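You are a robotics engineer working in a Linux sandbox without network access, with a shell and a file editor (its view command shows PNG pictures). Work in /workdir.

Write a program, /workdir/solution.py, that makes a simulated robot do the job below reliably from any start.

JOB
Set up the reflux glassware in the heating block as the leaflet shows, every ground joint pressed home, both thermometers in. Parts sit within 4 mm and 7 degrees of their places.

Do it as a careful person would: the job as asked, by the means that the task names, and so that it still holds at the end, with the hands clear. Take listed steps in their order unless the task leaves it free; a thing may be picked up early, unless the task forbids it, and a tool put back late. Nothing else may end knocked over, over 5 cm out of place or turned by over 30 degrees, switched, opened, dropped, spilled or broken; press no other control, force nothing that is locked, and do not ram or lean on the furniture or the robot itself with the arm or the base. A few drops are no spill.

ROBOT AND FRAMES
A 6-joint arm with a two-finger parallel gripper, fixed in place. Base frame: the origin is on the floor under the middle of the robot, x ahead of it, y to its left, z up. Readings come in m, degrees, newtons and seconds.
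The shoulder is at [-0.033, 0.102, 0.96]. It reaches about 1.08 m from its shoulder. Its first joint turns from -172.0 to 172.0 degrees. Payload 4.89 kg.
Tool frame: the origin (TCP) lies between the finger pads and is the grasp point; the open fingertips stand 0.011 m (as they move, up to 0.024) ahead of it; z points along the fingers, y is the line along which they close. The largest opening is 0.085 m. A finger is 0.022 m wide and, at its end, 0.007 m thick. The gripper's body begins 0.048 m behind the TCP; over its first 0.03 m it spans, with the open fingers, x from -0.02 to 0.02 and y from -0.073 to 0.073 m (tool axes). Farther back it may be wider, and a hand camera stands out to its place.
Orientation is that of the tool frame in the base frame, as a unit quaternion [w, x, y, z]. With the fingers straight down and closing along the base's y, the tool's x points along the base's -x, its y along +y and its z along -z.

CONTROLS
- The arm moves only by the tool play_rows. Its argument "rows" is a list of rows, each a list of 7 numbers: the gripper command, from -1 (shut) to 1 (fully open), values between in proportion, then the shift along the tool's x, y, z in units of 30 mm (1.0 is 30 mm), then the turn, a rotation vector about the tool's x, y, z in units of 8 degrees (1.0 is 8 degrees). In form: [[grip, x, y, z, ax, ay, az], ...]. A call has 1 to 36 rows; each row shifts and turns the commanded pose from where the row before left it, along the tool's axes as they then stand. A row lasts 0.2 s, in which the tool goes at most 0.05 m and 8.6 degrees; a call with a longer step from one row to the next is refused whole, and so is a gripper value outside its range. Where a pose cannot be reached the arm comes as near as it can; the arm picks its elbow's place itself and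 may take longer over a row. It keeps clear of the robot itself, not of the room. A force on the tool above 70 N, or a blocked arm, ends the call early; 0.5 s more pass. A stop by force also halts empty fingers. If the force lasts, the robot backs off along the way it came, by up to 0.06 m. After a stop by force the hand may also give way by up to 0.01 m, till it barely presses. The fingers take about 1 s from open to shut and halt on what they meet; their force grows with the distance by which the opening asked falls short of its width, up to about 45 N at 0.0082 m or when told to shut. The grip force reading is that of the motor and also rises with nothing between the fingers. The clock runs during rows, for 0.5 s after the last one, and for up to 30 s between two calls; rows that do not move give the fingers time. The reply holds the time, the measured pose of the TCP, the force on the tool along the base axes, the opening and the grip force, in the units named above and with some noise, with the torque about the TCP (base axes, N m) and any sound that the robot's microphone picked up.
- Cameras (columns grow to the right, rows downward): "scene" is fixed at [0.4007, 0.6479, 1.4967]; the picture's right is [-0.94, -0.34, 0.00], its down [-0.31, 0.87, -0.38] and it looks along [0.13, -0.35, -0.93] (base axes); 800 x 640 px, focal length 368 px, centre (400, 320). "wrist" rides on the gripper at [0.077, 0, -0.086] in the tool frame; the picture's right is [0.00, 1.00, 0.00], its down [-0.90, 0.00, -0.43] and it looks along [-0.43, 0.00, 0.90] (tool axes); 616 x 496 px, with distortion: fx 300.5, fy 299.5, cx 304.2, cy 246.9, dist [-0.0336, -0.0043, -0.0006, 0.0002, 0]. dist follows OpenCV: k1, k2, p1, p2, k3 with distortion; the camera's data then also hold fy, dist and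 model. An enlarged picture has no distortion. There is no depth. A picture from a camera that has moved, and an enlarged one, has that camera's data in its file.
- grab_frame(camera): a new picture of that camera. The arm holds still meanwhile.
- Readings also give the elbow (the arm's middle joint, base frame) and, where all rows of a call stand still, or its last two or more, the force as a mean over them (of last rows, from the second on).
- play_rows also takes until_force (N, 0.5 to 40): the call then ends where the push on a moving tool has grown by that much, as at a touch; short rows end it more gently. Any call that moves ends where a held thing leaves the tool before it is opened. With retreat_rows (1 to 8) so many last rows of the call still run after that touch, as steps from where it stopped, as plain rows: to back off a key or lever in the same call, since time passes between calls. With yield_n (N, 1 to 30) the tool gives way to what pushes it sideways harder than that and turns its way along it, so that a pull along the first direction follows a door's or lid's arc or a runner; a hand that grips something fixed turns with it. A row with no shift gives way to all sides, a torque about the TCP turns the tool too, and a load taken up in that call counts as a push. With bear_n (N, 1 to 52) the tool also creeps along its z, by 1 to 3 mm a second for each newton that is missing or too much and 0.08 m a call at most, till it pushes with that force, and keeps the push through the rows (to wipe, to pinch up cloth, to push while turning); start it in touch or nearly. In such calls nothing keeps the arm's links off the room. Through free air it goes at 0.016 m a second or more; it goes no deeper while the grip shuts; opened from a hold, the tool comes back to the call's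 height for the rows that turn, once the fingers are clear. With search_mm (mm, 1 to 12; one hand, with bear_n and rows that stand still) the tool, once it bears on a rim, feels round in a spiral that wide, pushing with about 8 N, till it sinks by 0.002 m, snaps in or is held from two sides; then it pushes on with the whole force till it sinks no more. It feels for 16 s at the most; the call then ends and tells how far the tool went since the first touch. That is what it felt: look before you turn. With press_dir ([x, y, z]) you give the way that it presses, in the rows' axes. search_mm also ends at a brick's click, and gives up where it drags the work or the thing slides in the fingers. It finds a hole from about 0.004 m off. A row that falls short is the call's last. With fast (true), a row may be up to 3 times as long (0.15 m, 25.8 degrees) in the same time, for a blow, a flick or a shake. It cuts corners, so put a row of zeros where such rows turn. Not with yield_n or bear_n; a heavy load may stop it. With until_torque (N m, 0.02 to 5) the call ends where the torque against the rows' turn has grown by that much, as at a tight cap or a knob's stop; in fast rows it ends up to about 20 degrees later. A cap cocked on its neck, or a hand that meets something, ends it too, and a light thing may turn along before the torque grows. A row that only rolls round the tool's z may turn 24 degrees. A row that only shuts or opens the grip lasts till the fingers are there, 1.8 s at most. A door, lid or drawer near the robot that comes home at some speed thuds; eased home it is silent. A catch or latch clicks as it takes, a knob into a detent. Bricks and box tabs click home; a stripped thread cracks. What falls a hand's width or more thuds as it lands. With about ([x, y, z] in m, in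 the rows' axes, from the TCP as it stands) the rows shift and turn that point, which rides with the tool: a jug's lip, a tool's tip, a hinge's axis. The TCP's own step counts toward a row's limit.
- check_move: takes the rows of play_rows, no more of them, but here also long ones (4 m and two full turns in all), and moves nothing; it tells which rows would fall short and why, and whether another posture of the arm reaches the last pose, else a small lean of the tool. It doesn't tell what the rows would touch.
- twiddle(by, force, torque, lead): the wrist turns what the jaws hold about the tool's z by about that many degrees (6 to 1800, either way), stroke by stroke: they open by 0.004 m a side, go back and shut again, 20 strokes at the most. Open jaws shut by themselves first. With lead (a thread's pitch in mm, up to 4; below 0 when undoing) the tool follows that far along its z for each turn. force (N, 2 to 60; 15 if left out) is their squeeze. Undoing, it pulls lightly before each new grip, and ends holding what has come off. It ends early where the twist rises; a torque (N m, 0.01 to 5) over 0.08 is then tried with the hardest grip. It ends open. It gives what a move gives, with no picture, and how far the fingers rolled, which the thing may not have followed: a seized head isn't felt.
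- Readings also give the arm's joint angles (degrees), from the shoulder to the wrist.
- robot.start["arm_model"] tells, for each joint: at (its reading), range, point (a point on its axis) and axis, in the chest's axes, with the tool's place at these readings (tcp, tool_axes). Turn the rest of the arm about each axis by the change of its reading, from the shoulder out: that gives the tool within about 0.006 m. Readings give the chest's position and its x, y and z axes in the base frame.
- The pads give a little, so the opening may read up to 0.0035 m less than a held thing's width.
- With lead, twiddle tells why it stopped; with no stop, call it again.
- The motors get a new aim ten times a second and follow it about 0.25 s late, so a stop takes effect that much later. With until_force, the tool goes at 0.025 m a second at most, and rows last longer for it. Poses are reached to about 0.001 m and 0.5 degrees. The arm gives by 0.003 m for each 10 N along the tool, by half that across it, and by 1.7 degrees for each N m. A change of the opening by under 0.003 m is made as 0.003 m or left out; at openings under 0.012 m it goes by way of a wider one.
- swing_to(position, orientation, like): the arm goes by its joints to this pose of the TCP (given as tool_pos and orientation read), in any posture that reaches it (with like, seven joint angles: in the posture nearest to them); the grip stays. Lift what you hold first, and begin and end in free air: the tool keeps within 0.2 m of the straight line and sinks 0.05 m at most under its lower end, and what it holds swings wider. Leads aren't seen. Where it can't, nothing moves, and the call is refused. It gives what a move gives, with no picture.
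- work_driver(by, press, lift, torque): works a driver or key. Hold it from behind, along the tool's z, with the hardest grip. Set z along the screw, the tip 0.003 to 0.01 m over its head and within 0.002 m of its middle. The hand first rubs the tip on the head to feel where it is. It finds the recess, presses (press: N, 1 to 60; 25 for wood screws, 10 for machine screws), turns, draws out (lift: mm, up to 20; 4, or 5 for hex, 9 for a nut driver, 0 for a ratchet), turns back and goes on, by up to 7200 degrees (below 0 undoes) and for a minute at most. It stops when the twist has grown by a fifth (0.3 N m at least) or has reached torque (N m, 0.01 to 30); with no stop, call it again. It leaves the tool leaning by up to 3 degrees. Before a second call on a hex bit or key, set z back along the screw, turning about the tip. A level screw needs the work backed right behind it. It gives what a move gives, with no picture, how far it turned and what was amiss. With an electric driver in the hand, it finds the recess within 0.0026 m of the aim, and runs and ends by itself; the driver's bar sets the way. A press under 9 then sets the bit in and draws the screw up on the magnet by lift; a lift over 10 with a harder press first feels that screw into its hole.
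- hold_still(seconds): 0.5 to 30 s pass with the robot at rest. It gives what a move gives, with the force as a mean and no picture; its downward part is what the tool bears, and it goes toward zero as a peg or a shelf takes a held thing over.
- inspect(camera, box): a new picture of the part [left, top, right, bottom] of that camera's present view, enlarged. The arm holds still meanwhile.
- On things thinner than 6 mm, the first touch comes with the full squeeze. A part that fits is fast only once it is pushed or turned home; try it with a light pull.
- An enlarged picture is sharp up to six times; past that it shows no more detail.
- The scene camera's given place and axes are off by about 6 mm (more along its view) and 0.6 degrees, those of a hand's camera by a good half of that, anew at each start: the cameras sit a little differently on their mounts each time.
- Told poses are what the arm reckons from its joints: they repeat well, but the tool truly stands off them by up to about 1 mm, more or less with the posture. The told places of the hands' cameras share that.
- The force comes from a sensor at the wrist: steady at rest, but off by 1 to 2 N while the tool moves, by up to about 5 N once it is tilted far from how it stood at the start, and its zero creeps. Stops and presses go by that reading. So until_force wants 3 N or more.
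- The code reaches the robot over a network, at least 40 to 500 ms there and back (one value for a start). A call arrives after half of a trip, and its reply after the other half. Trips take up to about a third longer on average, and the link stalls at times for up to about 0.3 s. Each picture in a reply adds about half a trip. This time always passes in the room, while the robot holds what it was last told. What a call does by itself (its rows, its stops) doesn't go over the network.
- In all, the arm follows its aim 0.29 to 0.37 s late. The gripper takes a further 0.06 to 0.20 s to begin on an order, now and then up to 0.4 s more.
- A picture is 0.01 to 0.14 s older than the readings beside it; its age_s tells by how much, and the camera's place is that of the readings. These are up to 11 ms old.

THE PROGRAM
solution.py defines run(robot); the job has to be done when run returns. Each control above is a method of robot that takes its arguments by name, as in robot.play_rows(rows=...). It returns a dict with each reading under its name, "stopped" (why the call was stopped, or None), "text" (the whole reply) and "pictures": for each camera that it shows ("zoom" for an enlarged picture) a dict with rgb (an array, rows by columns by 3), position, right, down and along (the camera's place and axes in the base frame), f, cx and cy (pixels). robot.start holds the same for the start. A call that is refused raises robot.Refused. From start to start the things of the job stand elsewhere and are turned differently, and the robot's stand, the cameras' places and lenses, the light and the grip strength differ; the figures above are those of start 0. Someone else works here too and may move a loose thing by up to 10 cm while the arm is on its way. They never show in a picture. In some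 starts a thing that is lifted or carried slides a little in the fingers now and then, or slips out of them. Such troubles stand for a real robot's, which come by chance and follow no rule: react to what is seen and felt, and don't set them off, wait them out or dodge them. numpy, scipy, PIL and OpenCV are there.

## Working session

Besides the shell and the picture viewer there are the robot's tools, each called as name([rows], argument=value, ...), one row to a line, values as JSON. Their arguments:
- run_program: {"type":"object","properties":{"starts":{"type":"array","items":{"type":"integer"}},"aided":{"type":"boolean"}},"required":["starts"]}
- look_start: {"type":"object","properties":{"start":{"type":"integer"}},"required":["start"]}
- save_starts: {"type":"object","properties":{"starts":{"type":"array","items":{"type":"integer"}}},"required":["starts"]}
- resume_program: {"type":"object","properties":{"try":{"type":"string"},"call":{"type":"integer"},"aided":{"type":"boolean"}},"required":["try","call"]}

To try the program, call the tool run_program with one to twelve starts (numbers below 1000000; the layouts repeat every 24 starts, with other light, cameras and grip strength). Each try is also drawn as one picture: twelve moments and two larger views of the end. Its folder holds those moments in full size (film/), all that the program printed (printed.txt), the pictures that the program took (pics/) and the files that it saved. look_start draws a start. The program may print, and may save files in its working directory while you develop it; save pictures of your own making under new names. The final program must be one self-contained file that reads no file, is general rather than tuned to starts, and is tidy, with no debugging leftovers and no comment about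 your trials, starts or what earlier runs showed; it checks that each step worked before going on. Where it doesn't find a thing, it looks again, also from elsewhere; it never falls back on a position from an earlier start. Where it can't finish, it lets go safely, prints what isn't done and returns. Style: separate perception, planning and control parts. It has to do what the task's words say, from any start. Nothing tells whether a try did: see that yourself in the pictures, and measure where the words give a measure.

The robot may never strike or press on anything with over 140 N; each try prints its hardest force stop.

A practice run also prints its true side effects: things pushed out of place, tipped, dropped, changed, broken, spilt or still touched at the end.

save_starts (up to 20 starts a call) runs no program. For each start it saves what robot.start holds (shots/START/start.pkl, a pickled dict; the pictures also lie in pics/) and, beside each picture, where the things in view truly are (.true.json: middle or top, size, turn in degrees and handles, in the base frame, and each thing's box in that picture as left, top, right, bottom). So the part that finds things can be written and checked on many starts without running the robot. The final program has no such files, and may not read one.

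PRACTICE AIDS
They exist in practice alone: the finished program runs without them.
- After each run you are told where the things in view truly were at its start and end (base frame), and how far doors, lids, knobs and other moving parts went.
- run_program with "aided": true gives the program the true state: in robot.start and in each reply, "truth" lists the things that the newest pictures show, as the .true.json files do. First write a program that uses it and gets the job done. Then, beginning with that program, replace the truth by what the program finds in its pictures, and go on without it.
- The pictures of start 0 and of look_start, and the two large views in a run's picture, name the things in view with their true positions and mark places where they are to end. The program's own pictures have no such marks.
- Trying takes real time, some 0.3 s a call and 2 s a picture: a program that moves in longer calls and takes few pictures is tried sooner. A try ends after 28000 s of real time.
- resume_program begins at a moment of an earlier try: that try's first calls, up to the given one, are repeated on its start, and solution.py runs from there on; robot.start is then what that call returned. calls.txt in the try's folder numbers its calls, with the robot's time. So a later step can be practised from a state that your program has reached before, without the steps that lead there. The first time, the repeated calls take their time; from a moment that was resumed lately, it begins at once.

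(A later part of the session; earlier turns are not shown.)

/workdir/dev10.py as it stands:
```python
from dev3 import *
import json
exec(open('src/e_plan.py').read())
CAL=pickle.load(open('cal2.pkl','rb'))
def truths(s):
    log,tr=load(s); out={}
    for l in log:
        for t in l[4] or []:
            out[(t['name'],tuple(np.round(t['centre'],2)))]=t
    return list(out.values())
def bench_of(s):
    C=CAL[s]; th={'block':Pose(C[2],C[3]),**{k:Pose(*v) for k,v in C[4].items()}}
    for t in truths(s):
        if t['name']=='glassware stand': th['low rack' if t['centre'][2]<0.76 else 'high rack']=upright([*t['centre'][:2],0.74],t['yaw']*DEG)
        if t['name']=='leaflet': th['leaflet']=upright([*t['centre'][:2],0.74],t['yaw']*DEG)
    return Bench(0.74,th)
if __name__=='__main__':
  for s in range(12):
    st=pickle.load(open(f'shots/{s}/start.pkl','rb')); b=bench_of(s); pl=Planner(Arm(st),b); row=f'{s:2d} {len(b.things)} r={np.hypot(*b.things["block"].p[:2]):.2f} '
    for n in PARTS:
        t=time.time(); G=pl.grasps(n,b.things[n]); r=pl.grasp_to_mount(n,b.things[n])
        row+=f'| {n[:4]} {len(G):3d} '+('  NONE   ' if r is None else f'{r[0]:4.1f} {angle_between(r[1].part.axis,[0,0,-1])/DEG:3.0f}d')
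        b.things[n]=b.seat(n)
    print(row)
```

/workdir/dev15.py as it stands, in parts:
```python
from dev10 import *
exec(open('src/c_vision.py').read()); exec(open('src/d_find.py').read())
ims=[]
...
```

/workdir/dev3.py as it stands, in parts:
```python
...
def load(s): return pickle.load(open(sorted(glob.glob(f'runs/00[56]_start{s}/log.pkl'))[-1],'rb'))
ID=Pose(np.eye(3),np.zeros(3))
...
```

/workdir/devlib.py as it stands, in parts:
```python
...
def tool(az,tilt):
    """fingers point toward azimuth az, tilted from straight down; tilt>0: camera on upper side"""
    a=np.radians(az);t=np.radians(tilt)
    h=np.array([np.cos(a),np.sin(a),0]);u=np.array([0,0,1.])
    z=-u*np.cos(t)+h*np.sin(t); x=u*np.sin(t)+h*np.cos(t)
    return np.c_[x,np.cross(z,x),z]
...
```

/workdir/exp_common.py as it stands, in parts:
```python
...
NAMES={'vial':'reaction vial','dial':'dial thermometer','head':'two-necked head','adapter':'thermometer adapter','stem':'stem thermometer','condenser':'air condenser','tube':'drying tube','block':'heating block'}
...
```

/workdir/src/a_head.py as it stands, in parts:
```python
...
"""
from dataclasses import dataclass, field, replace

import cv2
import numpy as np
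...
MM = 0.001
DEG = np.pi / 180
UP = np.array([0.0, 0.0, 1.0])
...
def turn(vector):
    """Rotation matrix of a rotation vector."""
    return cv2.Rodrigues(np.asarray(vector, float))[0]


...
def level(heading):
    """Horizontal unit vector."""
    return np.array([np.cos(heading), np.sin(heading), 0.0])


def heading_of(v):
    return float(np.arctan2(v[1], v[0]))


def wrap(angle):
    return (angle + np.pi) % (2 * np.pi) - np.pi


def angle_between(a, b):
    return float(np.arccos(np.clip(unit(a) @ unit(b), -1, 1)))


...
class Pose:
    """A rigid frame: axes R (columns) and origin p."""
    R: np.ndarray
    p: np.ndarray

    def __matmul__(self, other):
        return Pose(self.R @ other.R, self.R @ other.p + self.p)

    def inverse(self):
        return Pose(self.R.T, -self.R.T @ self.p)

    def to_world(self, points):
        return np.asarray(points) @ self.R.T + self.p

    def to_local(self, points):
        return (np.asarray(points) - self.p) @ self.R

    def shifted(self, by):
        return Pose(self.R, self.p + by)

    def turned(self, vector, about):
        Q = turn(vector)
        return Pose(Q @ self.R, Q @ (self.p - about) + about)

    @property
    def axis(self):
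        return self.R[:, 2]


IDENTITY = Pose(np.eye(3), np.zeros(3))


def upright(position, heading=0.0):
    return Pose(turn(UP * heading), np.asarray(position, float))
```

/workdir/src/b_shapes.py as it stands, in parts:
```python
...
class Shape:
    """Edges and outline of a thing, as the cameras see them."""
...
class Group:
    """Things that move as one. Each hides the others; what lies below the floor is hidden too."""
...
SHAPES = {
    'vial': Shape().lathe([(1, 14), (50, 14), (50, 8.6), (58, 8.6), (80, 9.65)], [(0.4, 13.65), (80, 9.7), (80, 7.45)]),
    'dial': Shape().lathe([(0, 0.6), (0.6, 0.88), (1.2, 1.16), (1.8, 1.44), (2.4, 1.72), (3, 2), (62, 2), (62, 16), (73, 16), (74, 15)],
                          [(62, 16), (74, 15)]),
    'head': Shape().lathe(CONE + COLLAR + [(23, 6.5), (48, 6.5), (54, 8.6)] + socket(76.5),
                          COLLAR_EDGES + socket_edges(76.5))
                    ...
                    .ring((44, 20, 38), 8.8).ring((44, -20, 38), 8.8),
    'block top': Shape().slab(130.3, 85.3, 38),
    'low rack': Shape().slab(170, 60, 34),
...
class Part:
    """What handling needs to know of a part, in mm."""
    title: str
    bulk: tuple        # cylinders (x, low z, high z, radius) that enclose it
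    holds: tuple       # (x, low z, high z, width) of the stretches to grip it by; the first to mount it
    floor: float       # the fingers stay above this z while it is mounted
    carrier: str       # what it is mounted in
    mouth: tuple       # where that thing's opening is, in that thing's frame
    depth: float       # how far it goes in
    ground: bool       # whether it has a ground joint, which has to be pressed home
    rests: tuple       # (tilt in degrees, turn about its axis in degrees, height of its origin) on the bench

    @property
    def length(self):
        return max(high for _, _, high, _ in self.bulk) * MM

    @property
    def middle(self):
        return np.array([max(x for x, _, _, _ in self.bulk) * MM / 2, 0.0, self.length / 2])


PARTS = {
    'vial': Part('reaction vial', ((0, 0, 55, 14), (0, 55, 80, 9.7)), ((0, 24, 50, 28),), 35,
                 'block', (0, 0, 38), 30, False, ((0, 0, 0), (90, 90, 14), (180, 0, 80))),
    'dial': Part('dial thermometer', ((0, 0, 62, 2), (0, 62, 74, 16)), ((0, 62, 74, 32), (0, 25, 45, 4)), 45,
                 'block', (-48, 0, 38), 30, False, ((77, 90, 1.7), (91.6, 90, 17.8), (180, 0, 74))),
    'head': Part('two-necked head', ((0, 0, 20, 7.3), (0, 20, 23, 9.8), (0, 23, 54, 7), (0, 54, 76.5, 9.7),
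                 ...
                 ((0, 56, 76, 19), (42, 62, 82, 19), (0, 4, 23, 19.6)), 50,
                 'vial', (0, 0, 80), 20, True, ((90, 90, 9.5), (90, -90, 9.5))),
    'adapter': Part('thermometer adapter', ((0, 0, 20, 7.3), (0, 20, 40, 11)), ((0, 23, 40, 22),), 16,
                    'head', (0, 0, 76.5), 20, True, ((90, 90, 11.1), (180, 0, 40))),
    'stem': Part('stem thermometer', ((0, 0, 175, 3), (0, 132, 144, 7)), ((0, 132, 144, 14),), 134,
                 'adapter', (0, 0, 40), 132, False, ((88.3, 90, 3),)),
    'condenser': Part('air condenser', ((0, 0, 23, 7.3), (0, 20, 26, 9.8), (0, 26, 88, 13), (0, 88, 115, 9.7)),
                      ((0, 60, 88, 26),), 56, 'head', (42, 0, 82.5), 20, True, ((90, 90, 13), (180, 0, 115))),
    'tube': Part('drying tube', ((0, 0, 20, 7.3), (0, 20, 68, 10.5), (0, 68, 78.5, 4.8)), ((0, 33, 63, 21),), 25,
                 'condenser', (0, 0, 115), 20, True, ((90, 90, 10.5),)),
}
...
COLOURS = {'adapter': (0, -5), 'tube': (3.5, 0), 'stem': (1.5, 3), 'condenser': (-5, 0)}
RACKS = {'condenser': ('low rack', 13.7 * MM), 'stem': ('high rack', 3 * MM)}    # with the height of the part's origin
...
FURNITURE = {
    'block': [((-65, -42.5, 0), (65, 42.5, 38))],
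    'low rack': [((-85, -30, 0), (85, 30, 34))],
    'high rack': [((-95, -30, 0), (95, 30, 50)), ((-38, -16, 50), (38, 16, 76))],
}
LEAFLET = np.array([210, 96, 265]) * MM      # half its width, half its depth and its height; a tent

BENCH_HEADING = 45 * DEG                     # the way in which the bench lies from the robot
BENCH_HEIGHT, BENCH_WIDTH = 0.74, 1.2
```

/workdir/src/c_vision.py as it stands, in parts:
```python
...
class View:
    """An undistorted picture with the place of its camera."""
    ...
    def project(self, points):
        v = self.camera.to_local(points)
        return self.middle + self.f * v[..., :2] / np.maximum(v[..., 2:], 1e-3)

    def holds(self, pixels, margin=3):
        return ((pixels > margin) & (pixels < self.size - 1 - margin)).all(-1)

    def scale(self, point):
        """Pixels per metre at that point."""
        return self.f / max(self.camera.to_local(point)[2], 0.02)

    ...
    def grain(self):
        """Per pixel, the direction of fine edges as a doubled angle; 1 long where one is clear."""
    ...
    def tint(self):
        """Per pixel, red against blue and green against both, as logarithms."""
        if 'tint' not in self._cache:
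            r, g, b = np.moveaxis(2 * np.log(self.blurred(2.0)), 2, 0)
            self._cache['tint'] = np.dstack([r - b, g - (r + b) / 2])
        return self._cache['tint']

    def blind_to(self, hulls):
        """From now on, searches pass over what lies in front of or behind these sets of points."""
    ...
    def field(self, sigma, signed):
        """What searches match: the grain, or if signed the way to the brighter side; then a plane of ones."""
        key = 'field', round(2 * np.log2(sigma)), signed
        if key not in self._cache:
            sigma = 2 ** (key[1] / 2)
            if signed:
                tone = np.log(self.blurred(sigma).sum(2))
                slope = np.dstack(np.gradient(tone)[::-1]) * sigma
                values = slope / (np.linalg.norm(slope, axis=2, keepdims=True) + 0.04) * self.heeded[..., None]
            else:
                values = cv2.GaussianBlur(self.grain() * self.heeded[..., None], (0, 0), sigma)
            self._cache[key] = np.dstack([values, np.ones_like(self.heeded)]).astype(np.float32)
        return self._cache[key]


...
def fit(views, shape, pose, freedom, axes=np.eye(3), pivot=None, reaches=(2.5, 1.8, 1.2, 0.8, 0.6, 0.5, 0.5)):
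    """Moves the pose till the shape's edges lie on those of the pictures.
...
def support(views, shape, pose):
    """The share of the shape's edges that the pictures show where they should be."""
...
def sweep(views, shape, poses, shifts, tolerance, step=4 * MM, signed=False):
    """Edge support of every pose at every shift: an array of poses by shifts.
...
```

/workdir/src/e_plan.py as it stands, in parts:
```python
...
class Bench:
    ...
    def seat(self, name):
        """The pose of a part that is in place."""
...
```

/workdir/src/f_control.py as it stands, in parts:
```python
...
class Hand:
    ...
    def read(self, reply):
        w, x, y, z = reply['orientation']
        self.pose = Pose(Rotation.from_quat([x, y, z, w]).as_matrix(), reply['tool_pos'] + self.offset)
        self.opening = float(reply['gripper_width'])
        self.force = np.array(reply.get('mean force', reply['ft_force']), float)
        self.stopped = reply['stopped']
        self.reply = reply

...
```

View /workdir/v/a.png

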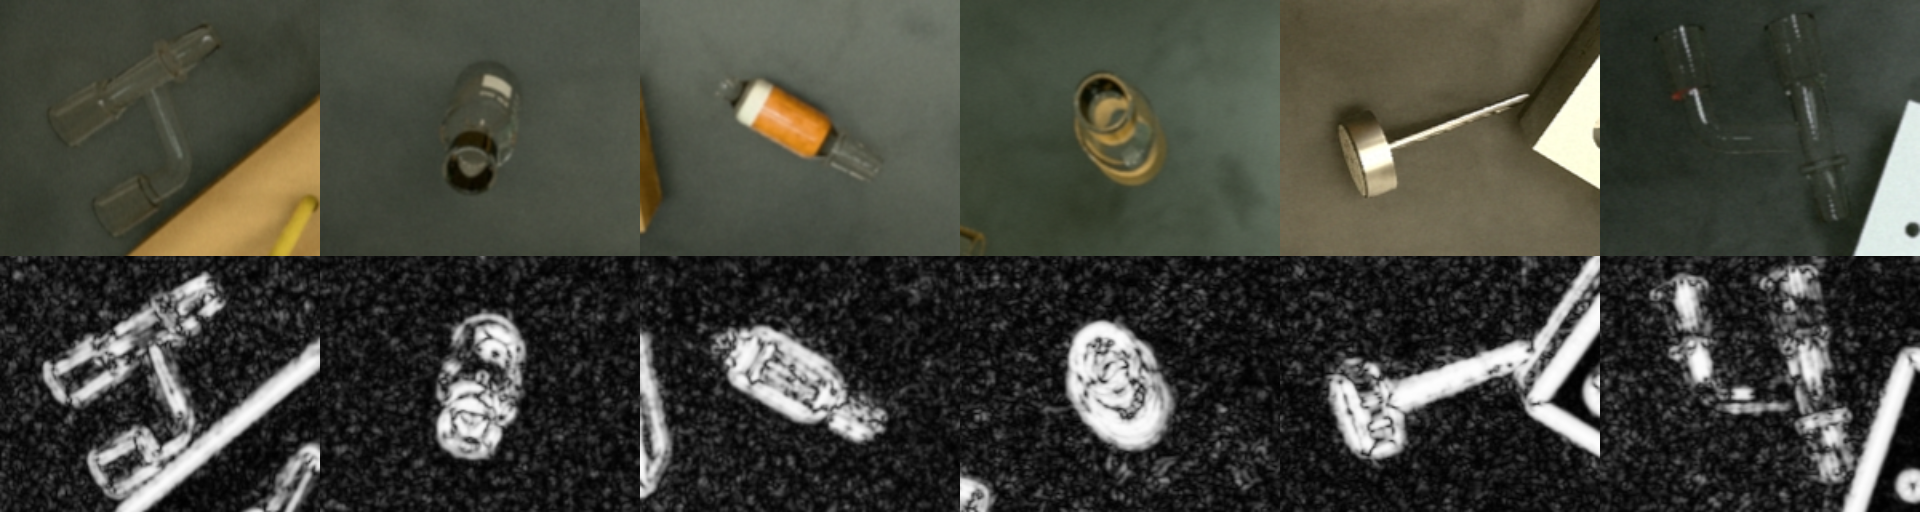

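```bash
cd /workdir && python - <<'E'
s=open('src/b_shapes.py').read()
s=s.replace("""    rests: tuple  ""","""    clear: float       # the share of its edges that a close view usually shows
    rests: tuple  """)
for a,b in (("30, False, ((0, 0, 0)","30, False, 0.7, ((0, 0, 0)"),("30, False, ((77","30, False, 0.7, ((77"),("20, True, ((90, 90, 9.5)","20, True, 0.4, ((90, 90, 9.5)"),
  ("20, True, ((90, 90, 11.1)","20, True, 0.65, ((90, 90, 11.1)"),("132, False, (","132, False, 0.75, ("),("20, True, ((90, 90, 13)","20, True, 0.7, ((90, 90, 13)"),("20, True, ((90, 90, 10.5)","20, True, 0.45, ((90, 90, 10.5)")):
    assert a in s; s=s.replace(a,b)
s=s.replace("""

PARTS = {""","""
    @property
    def grip(self):
        return np.array([0.0, 0.0, sum(self.holds[0][1:3]) * MM / 2])


PARTS = {""").replace("self.length / 2])\n\n\n    @property","self.length / 2])\n\n    @property")
s=s.replace("""    'high rack': [((-95, -30, 0), (95, 30, 50)), ((-38, -16, 50), (38, 16, 76))],
""","""    'high rack': [((-95, -30, 0), (95, 30, 50)), ((-38, -16, 50), (38, 16, 76))],
    'unseen': [((0, -600, 0), (800, 600, 190)), ((280, -600, 0), (800, 600, 270))],
""")
open('src/b_shapes.py','w').write(s)

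s=open('src/c_vision.py').read()
s=s.replace("np.dstack([values, np.ones_like(self.heeded)])","np.dstack([values, self.heeded])").replace("then a plane of ones.","then what is heeded.")
open('src/c_vision.py','w').write(s)
E
cat > src/d_find.py <<'E'
def grid(frame, xs, ys):
    """Points of a level grid in that frame."""
    x, y = np.meshgrid(xs, ys, indexing='ij')
    return frame.to_world(np.c_[x.ravel(), y.ravel(), np.zeros(x.size)])


def patch_of_cells(point, height, radius, step):
    span = np.arange(-radius, radius + step / 2, step)
    return grid(upright([*point[:2], height]), span, span)


def mosaic(views, points, plane):
    """plane(view) at the points, as the mean over the views that show them; 0 where none does."""
    total, count = np.zeros(len(points)), np.zeros(len(points))
    for view in views:
        pixels = view.project(points)
        inside = view.holds(pixels)
        if inside.any():
            column, row = np.rint(pixels[inside]).astype(int).T
            total[inside] += plane(view)[row, column]
            count += inside
    return total / np.maximum(count, 1)


def hulls(name, pose, margin):
    """Sets of points whose convex hulls cover a thing."""
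    def box(low, high):
        return np.array(np.meshgrid(*np.c_[np.array(low) - margin, np.array(high) + margin])).reshape(3, -1).T
    if name == 'leaflet':
        width, depth, height = LEAFLET
        sets = [np.r_[box((-width, -depth, 0), (width, depth, 0)), box((-width, 0, height), (width, 0, height))]]
    elif name in FURNITURE:
        sets = [box(np.array(low) * MM, np.array(high) * MM) for low, high in FURNITURE[name]]
    else:
        ring = np.array([level(w) for w in np.arange(12) * np.pi / 6])
        sets = [np.r_[ring * (r + margin) + [x, 0, low - margin], ring * (r + margin) + [x, 0, high + margin]]
                for x, low, high, r in np.array(PARTS[name].bulk) * MM]
    return [pose.to_world(points) for points in sets]


def pass_over(views, things, margin=4 * MM):
    """Makes searches in these views pass over things that are known already."""
    known = [points for name, pose in things.items() for points in hulls(name, pose, margin)]
    for view in views:
        view.blind_to(known)


def scan(views, shape, poses, cells, tolerance, step, signed=False, each=1):
    """Tries the poses, given at the origin, on every cell: (score, pose), best first.

    Each patch of cells gives its best poses that differ in their direction.
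    """
    _, patches = np.unique(np.floor((cells[:, :2] - cells[:, :2].min(0, initial=9)) / 0.09), axis=0, return_inverse=True)
    axes = np.array([pose.axis for pose in poses])
    found = []
    for patch in range(patches.max(initial=-1) + 1):
        points = cells[patches.ravel() == patch]
        middle = points.mean(0)
        near = [view for view in views if view.holds(view.project(middle), -0.09 * view.scale(middle))]
        scores = sweep(near, shape, [pose.shifted(middle) for pose in poses], points - middle, tolerance, step, signed)
        for _ in range(min(each, len(poses))):
            i, j = np.unravel_index(scores.argmax(), scores.shape)
            found.append((float(scores[i, j]), poses[i].shifted(points[j])))
            scores[axes @ axes[i] > np.cos(30 * DEG)] = -1
    return sorted(found, key=lambda entry: -entry[0])


def fit_level(views, shape, pose, reaches, pivot=None):
    """A fit that only slides and turns the thing on the bench."""
    return fit(views, shape, pose, [10 * MM, 10 * MM, 0, 0, 0, 10 * DEG], pivot=pivot, reaches=reaches)


def assign(options, apart):
    """One (score, pose) for each thing, so that no two claim the same place and the scores sum highest."""
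    def merit(choice):
        middles = [pose.to_world(PARTS[name].middle if name in PARTS else np.zeros(3))[:2]
                   for name, (_, pose) in zip(options, choice)]
        return sum(score for score, _ in choice) - sum(np.linalg.norm(a - b) < apart for a, b in combinations(middles, 2))
    return dict(zip(options, max(product(*options.values()), key=merit)))


# ---- the bench and its furniture

def find_rim(views, frame, middle, outward, length):
    """How far from the middle the first long line lies that runs across the outward way: (score, distance)."""
    half = np.cross(UP, outward) * length / 2 / MM
    steps = np.arange(0.1, 0.72, 0.002)
    scores = sweep(views, Shape().outline([half, -half]), [frame @ upright(middle)],
                   steps[:, None] * (frame.R @ outward), 1.5 * MM, 10 * MM)[0]
    return scores.max(), steps[np.argmax(scores >= 0.8 * scores.max())]


def find_bench(views, frame, things):
    """Corrects the frame in the middle of the bench's front edge by the rims that are seen."""
    pass_over(views, things, 10 * MM)
    score, front = find_rim(views, frame, [0.25, 0, 0], np.array([-1, 0, 0]), 0.9)
    ahead = 0.25 - front if score > 0.4 else 0.0
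    score, side, sign = max((*find_rim(views, frame, [0.27, 0, 0], np.array([0, sign, 0]), 0.4), sign) for sign in (1, -1))
    return frame @ upright([ahead, sign * (side - BENCH_WIDTH / 2) if score > 0.2 else 0.0, 0])


def find_furniture(views, name, cells, count=1):
    """Likely poses of the block, a rack or the leaflet, best first: (score, pose)."""
    headings = np.arange(0, 180, 5) * DEG
    if name == 'leaflet':
        headings = np.arange(-135, -44, 3) * DEG + BENCH_HEADING
    outline = SHAPES['block top' if name == 'block' else name]
    found = []
    for score, pose in scan(views, outline, [upright([0, 0, 0], way) for way in headings], cells, 3 * MM, 12 * MM, True):
        if len(found) < count and all(np.linalg.norm(pose.p - other.p) > 0.1 for _, other in found):
            pose = fit_level(views, outline, pose, (7, 5, 3, 2))
            if name == 'block':
                both = [fit_level(views, SHAPES[name], pose.turned(UP * way, pose.p), (2, 1.5)) for way in (0, np.pi)]
                pose = max(both, key=lambda pose: support(views, SHAPES[name], pose))
            found.append((score, pose))
    return found


def find_all_furniture(views, frame):
    """The leaflet, the block and the racks, as far as they are seen."""
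    things = {}
    near = grid(frame, np.arange(0.03, 0.52, 0.006), np.arange(-0.56, 0.56, 0.006))
    far = grid(frame, np.arange(0.38, 0.72, 0.006), np.arange(-0.48, 0.48, 0.006))
    for name, cells in (('leaflet', far), ('block', near)):
        pass_over(views, things)
        score, pose = find_furniture(views, name, cells)[0]
        if score > 0.45:
            things[name] = pose
    pass_over(views, things)
    racks = {rack: find_furniture(views, rack, near, 3) for rack, _ in RACKS.values()}
    for name, (rack, _) in RACKS.items():
        racks[rack] = [(score + max(0.0, find_in_rack(views, name, pose)[0] - 0.5), pose) for score, pose in racks[rack]]
    return things | {rack: pose for rack, (score, pose) in assign(racks, 0.08).items() if score > 0.35}


# ---- loose parts

def resting(name, rest, heading=0.0):
    """The pose of a part that rests on a level top, with its middle over the origin."""
    tilt, roll, height = rest
    R = turn(UP * heading) @ turn([0, tilt * DEG, 0]) @ turn(UP * roll * DEG)
    return Pose(R, -R @ PARTS[name].middle * [1, 1, 0] + UP * height * MM)


def cluttered(views, points):
    """Near which points the views show edges that belong to no known thing."""
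    def density(view):
        sharp = (np.linalg.norm(view.grain(), axis=2) > 0.6) * view.heeded
        size = int(24 * MM * view.scale(points.mean(0))) | 1
        return cv2.blur(sharp, (size, size))
    return mosaic(views, points, density) > 0.06


def coloured(views, name, points):
    """Near which points the views show the colour of the part."""
    grey = np.median([np.median(view.tint()[::8, ::8], (0, 1)) for view in views], 0)

    def near(view):
        size = int(20 * MM * view.scale(points.mean(0))) | 1
        strong = ((view.tint() - grey) @ COLOURS[name] > 1) * view.heeded
        return cv2.dilate(strong, np.ones((size, size), np.uint8))
    return mosaic(views, points, near) > 0


def in_rack(name):
    """What can be seen of a part that stands in its rack."""
    rack, height = RACKS[name]
    return Group([(name, IDENTITY)], floor=FURNITURE[rack][0][1][2] * MM - height)


def find_in_rack(views, name, rack):
    """Where a part stands in that rack: (how surely, pose). About 1 is a usual sighting."""
    holes = grid(rack, np.arange(-0.075, 0.076, 0.002), np.arange(-0.012, 0.013, 0.002))
    pass_over(views, {})
    shape = in_rack(name)
    pose = scan(views, shape, [upright(UP * RACKS[name][1])], holes, 1.5 * MM, 3 * MM)[0][1]
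    pose = fit(views, shape, pose, [3 * MM, 3 * MM, 0, 1 * DEG, 1 * DEG, 0], reaches=(2.5, 1.8, 1.2))
    return support(views, shape, pose) / PARTS[name].clear, pose


def find_on_bench(views, name, cells, things, count=4, by_colour=True):
    """Likely poses of a part whose middle is over one of the cells, best first: (how surely, pose)."""
    part, shape = PARTS[name], SHAPES[name]
    pass_over(views, things, 3 * MM)
    found = []
    for rest in part.rests:
        middles = cells + resting(name, rest).to_world(part.middle)
        likely = cluttered(views, middles)
        if by_colour and name in COLOURS:
            likely &= coloured(views, name, middles)
        headings = np.arange(0, 360, 5 if part.length < 0.1 else 3) * DEG if rest[0] % 180 else [0.0]
        found += scan(views, shape, [resting(name, rest, way) for way in headings], cells[likely], 1.2 * MM, 4 * MM, each=2)
    fitted = []
    for _, pose in sorted(found, key=lambda entry: -entry[0])[:2 * count]:
        pose = fit_level(views, shape, pose, (2.5, 1.8, 1.2, 0.8), part.middle)
        fitted.append((float(sweep(views, shape, [pose], np.zeros((1, 3)), 0, 1.5 * MM)[0, 0]) / part.clear, pose))
    return sorted(fitted, key=lambda entry: -entry[0])[:count]


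def refine(views, name, pose, height):
    """The exact pose of a loose part, from close views: (how surely in the worst view, pose)."""
    part, shape = PARTS[name], SHAPES[name]
    if name in RACKS and pose.axis[2] > 0.9:
        shape = in_rack(name)
        pose = fit(views, shape, pose, [3 * MM, 3 * MM, 0.03 * MM, 1 * DEG, 1 * DEG, 0], pivot=part.grip)
    else:
        pose = fit(views, shape, pose, [3 * MM] * 3 + [3 * DEG] * 3, pivot=part.middle)
        middle = pose.to_world(part.middle)
        for rest in part.rests:
            flat = resting(name, rest, heading_of(pose.axis)).shifted([*middle[:2], height])
            askew = angle_between(flat.axis, pose.axis) + (name == 'head') * angle_between(flat.R[:, 0], pose.R[:, 0])
            if askew < 5 * DEG and abs(flat.to_world(part.middle)[2] - middle[2]) < 3 * MM:
                pose = fit(views, shape, flat, [3 * MM, 3 * MM, 0.03 * MM, 0, 0, 3 * DEG], pivot=part.middle,
                           reaches=(1.2, 0.8, 0.6, 0.5))
                break
    return min(support([view], shape, pose) for view in views) / part.clear, pose


# ---- parts in the hand and in their places

def find_in_hand(views, name, tool, held, touch=None, missed=()):
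    """The pose in the tool frame of a gripped part, which may have slid between the pads: (how surely, pose).

    touch: a plane (normal, offset) in the tool frame on which the part's end was felt to lie.
    missed: places in the tool frame where its end has turned out not to be.
    """
    part, shape = PARTS[name], SHAPES[name]

    def centred(pose):
        return fit(views, shape, pose, [0, 1 * MM, 0, 0.3 * DEG, 0, 0.3 * DEG], tool.R, part.grip, (1.5, 1, 0.7, 0.5))
    pose, step = centred(tool @ held), 0.7 * MM
    grip, hinge = pose.to_world(part.grip), tool.R[:, 1]
    turns = np.arange(-40, 41) * step / part.grip[2]
    turns = turns[np.abs(turns) < 16 * DEG]
    span = np.arange(-16, 17) * step
    slides = np.array([x * tool.R[:, 0] + z * tool.R[:, 2] for x in span for z in span])
    poses = [pose.turned(hinge * angle, grip) for angle in turns]
    scores = sweep(views, shape, poses, slides, 0.35 * MM, 2 * MM) / part.clear
    slid = (slides ** 2).sum(1)[None] / MM ** 2 + (turns[:, None] / DEG) ** 2
    odds = np.exp((scores - scores.max()) / SHARPNESS) * (np.exp(-slid / 0.6) + SLID / (1 + slid / 25) ** 2)
    ends = tool.to_local(np.array([option.p for option in poses])[:, None] + slides)
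    if touch is not None:
        odds *= np.exp(-((ends @ touch[0] - touch[1]) / (1.1 * MM)) ** 2) + 1e-4
    sideways = ends @ np.cross(held.axis, [0, 1, 0])
    for end in missed:
        odds *= 1.01 - np.exp(-((sideways - end @ np.cross(held.axis, [0, 1, 0])) / (1.6 * MM)) ** 4)
    best = np.unravel_index(odds.argmax(), odds.shape)
    near = odds * (np.linalg.norm(ends - ends[best], axis=2) < 1.5 * MM)
    near /= near.sum()
    pose = centred(pose.turned(hinge * (near.sum(1) @ turns), grip).shifted(near.sum(0) @ slides))
    return support(views, shape, pose) / part.clear, tool.inverse() @ pose


SHARPNESS, SLID = 0.03, 0.002


def stack_of(names):
    """The poses of these mounted parts in the frame of the vial, whose x points to the side neck."""
    poses = {'vial': IDENTITY}
    for name in names:
        part = PARTS[name]
        if part.carrier in poses:
            poses[name] = poses[part.carrier] @ upright((np.array(part.mouth) - UP * part.depth) * MM)
    return poses


def find_stack(views, names, vial):
    """The pose of the vial, which can lean and turn in the block with all that it carries."""
    shape = Group(stack_of(names).items(), floor=PARTS['vial'].depth * MM)
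    pivot = np.array([0, 0, 15 * MM])
    about = vial.to_world(pivot)
    pass_over(views, {})
    leans = [vial.turned(np.array([a, b, 0]) * DEG, about) for a in np.arange(-1.5, 1.6, 0.5) for b in np.arange(-1.5, 1.6, 0.5)]
    turns = np.arange(-30, 31, 2) * DEG if 'head' in names else [0.0]
    for _ in range(2):
        for options in (leans, [vial.turned(vial.axis * angle, about) for angle in turns]):
            if options is leans:
                spin = vial.R.T @ leans[24].R
                options = [Pose(lean.R @ spin.T, lean.p) for lean in leans]
            vial = options[int(sweep(views, shape, options, np.zeros((1, 3)), 1.2 * MM, 3 * MM).argmax())]
    return fit(views, shape, vial, [0.3 * MM, 0.3 * MM, 0.1 * MM, 1 * DEG, 1 * DEG, 3 * DEG * ('head' in names)],
               pivot=pivot, reaches=(1.8, 1.2, 0.8, 0.6, 0.5))


def find_in_seat(views, name, seat):
    """A part that should be in this seat: (how surely, how far it stands proud, pose)."""
    part = PARTS[name]
    shape = Group([(name, IDENTITY)], floor=part.depth * MM)
    pass_over(views, {})
    rises = np.arange(-2 * MM, min(part.depth * MM, 0.03), 0.7 * MM)
    sides = np.arange(-3, 3.1, 1) * MM if name in ('dial', 'stem') else np.array([-0.7, 0, 0.7]) * MM
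    shifts = np.array([(x, y, z) for x in sides for y in sides for z in rises])
    scores = sweep(views, shape, [seat], shifts, 0.5 * MM, 1.5 * MM)[0] - 0.03 * (np.abs(shifts[:, 2]) > 1.5 * MM)
    pose = fit(views, shape, seat.shifted(shifts[scores.argmax()]), [1 * MM] * 3 + [1 * DEG] * 3,
               pivot=np.array([0, 0, (part.depth * MM + part.length) / 2]), reaches=(1.2, 0.8, 0.6, 0.5))
    return support(views, shape, pose) / part.clear, float((pose.p - seat.p) @ seat.axis), pose


E
python - <<'E'
s=open('/workdir/src/d_find.py').read()
a=s.index("    leans = [vial.turned(np.array([a, b, 0])"); b=s.index("    return fit(views, shape, vial, [0.3 * MM")
s=s[:a]+'''    span = np.arange(-1.5, 1.6, 0.5) * DEG
    searches = [[(x, y, 0) for x in span for y in span]]
    if 'head' in names:
        searches = 2 * ([[vial.axis * angle for angle in np.arange(-30, 31, 2) * DEG]] + searches)
    for turns in searches:
        options = [vial.turned(vector, about) for vector in turns]
        vial = options[int(sweep(views, shape, options, np.zeros((1, 3)), 1.2 * MM, 3 * MM).argmax())]
'''+s[b:]
open('/workdir/src/d_find.py','w').write(s)
s=open('/workdir/src/a_head.py').read()
s=s.replace("from dataclasses import dataclass, field, replace\n","from dataclasses import dataclass, field\nfrom itertools import combinations, product\n")
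open('/workdir/src/a_head.py','w').write(s)
E
cat > dev13.py <<'E'
from dev10 import *
exec(open('src/c_vision.py').read()); exec(open('src/d_find.py').read())
for s in map(int,sys.argv[1:]):
    log,tr=load(s); V=[View(l[3],ID) for l in log if l[0]=='survey']; B=bench_of(s); t=time.time()
    frame=upright(UP*0.74+0.55*level(BENCH_HEADING),BENCH_HEADING)
    things=find_all_furniture(V,frame); frame=find_bench(V,frame,things)
    row=f'{s} bench {turn(-UP*BENCH_HEADING)@frame.p}'
    for n,p in things.items(): row+=f' | {n} {np.linalg.norm(p.p-B.things[n].p)/MM:.0f} {wrap(heading_of(p.R[:,0])-heading_of(B.things[n].R[:,0]))/DEG:.0f}'
    print(row,'%.1fs'%(time.time()-t)); t=time.time()
    cells=grid(frame,np.arange(0.02,0.5,0.003),np.arange(-0.55,0.55,0.003))
    for n,(r,_) in RACKS.items(): things[n]=find_in_rack(V,n,things[r])[1]
    O={n:find_on_bench(V,n,cells,things) for n in ('adapter','tube','dial','vial','head')}
    A=assign(O,0.035); row='   '
    fm=lambda n,sc,p:f'[{sc:.2f} {np.linalg.norm(p.to_world(PARTS[n].middle)-B.things[n].to_world(PARTS[n].middle))/MM:.0f} {angle_between(p.axis,B.things[n].axis)/DEG:.0f}]'
    for n,(sc,p) in A.items(): row+=f' {n} '+fm(n,sc,p); things[n]=p
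    print(row,'%.1fs'%(time.time()-t)); t=time.time(); row='   '
    for n in A:
        W=[View(l[3],Pose(*CAL[s][:2])) for l in log if l[0]==NAMES[n]]; h=B.things['block'].p[2]
        F=find_on_bench(W[:1],n,patch_of_cells(things[n].to_world(PARTS[n].middle),h,0.02,0.002),{},by_colour=False)
        alt=[f for f in F if angle_between(f[1].axis,F[0][1].axis)>5*DEG]
        sc,p=refine(W,n,F[0][1],h); row+=f' {n} %.2f/%.2f '%(F[0][0],alt[0][0] if alt else 0)+fm(n,sc,p)
    print(row,'%.1fs'%(time.time()-t))
E
(OMP_NUM_THREADS=1 python dev13.py 0 1 2 3 4 5 > o1.txt 2>&1 &  OMP_NUM_THREADS=1 python dev13.py 6 7 8 9 10 11 > o2.txt 2>&1; wait); cat o1.txt o2.txt
```

```text
0 bench [ 0.55 -0.09  0.74] | leaflet 3 0 | block 4 0 | low rack 5 -179 | high rack 10 179 9.1s
    adapter [0.94 3 0] tube [0.85 4 2] dial [0.95 4 0] vial [0.90 4 2] head [0.67 3 1] 24.1s
    adapter 1.13/0.39 [1.12 0 0] tube 1.13/0.74 [1.15 0 1] dial 1.17/0.83 [1.16 0 0] vial 1.12/0.99 [0.81 2 2] head 1.15/0.37 [1.15 0 0] 1.6s
1 bench [ 0.61 -0.08  0.74] | leaflet 8 -0 | block 4 0 | low rack 6 180 | high rack 6 179 8.2s
    adapter [0.69 5 1] tube [0.62 5 2] dial [0.84 4 0] vial [0.89 5 0] head [0.69 6 1] 11.3s
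    adapter 1.06/0.33 [1.01 0 1] tube 0.98/0.54 [0.81 1 1] dial 1.06/0.65 [1.06 0 0] vial 1.12/0.52 [0.89 0 0] head 1.21/0.38 [1.23 0 1] 1.4s
2 bench [ 0.56 -0.18  0.74] | leaflet 5 0 | block 3 0 | low rack 4 -180 | high rack 3 179 9.8s
    adapter [0.84 3 0] tube [0.76 3 1] dial [1.10 4 1] vial [0.90 4 1] head [0.69 3 0] 13.9s
    adapter 1.18/0.54 [1.19 0 0] tube 1.08/0.66 [1.07 0 1] dial 0.88/0.64 [0.95 0 0] vial 1.04/0.72 [0.99 0 1] head 1.16/0.33 [1.18 0 0] 1.6s
3 bench [ 0.55 -0.14  0.74] | leaflet 5 0 | block 4 0 | low rack 5 -180 | high rack 7 -180 7.5s
    adapter [0.95 3 0] tube [0.81 3 0] dial [1.02 5 2] vial [0.85 5 0] head [0.91 4 0] 6.8s
    adapter 1.10/0.48 [1.10 1 0] tube 1.23/0.70 [1.24 1 0] dial 1.13/0.65 [1.12 0 0] vial 1.18/0.97 [0.90 0 0] head 1.08/0.40 [1.02 1 0] 1.4s
4 bench [ 0.56 -0.08  0.74] | leaflet 6 -0 | block 2 0 | low rack 2 180 | high rack 1 -179 8.4s
    adapter [0.96 2 0] tube [0.56 141 12] dial [1.03 2 1] vial [1.05 2 1] head [0.80 1 0] 13.9s
Traceback (most recent call last):
  File "/workdir/dev13.py", line 21, in <module>
    sc,p=refine(W,n,F[0][1],h); row+=f' {n} %.2f/%.2f '%(F[0][0],alt[0][0] if alt else 0)+fm(n,sc,p)
                    ~^^^
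IndexError: list index out of range
6 bench [ 0.61 -0.23  0.74] | leaflet 4 -0 | block 2 0 | low rack 1 -180 | high rack 3 -180 7.9s
    adapter [0.88 3 1] tube [0.85 9 177] dial [0.98 2 0] vial [1.07 2 1] head [0.94 2 1] 12.9s
    adapter 1.21/0.37 [1.20 0 0] tube 1.27/0.73 [1.19 1 0] dial 1.08/0.57 [1.06 0 1] vial 1.15/0.99 [1.05 0 1] head 1.44/0.45 [1.29 1 1] 1.7s
7 bench [ 0.6  -0.19  0.74] | leaflet 4 0 | block 4 1 | low rack 5 -180 | high rack 8 180 7.3s
    adapter [0.82 5 1] tube [0.92 3 1] dial [0.94 4 1] vial [0.83 4 0] head [0.82 4 3] 16.8s
    adapter 1.17/0.48 [1.18 0 1] tube 1.21/0.71 [1.20 1 0] dial 1.14/0.75 [1.14 1 0] vial 1.24/0.76 [1.03 0 0] head 1.36/0.36 [1.31 0 1] 1.7s
8 bench [ 0.56 -0.13  0.74] | leaflet 8 0 | block 5 0 | low rack 6 -180 | high rack 7 179 7.0s
    adapter [0.91 5 0] tube [0.85 4 179] dial [1.06 5 0] vial [1.04 5 0] head [0.96 4 0] 10.4s
    adapter 1.19/0.67 [1.19 0 0] tube 1.08/0.70 [1.07 0 0] dial 1.10/0.74 [1.11 0 0] vial 1.22/0.99 [1.06 0 0] head 1.40/0.41 [1.33 1 0] 2.0s
9 bench [ 0.61 -0.04  0.74] | leaflet 1 -0 | block 2 1 | low rack 4 179 | high rack 5 -179 7.0s
    adapter [0.64 2 1] tube [0.56 3 3] dial [0.83 1 0] vial [0.75 2 0] head [0.42 286 176] 16.2s
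Traceback (most recent call last):
  File "/workdir/dev13.py", line 21, in <module>
    sc,p=refine(W,n,F[0][1],h); row+=f' {n} %.2f/%.2f '%(F[0][0],alt[0][0] if alt else 0)+fm(n,sc,p)
                    ~^^^
IndexError: list index out of range
```

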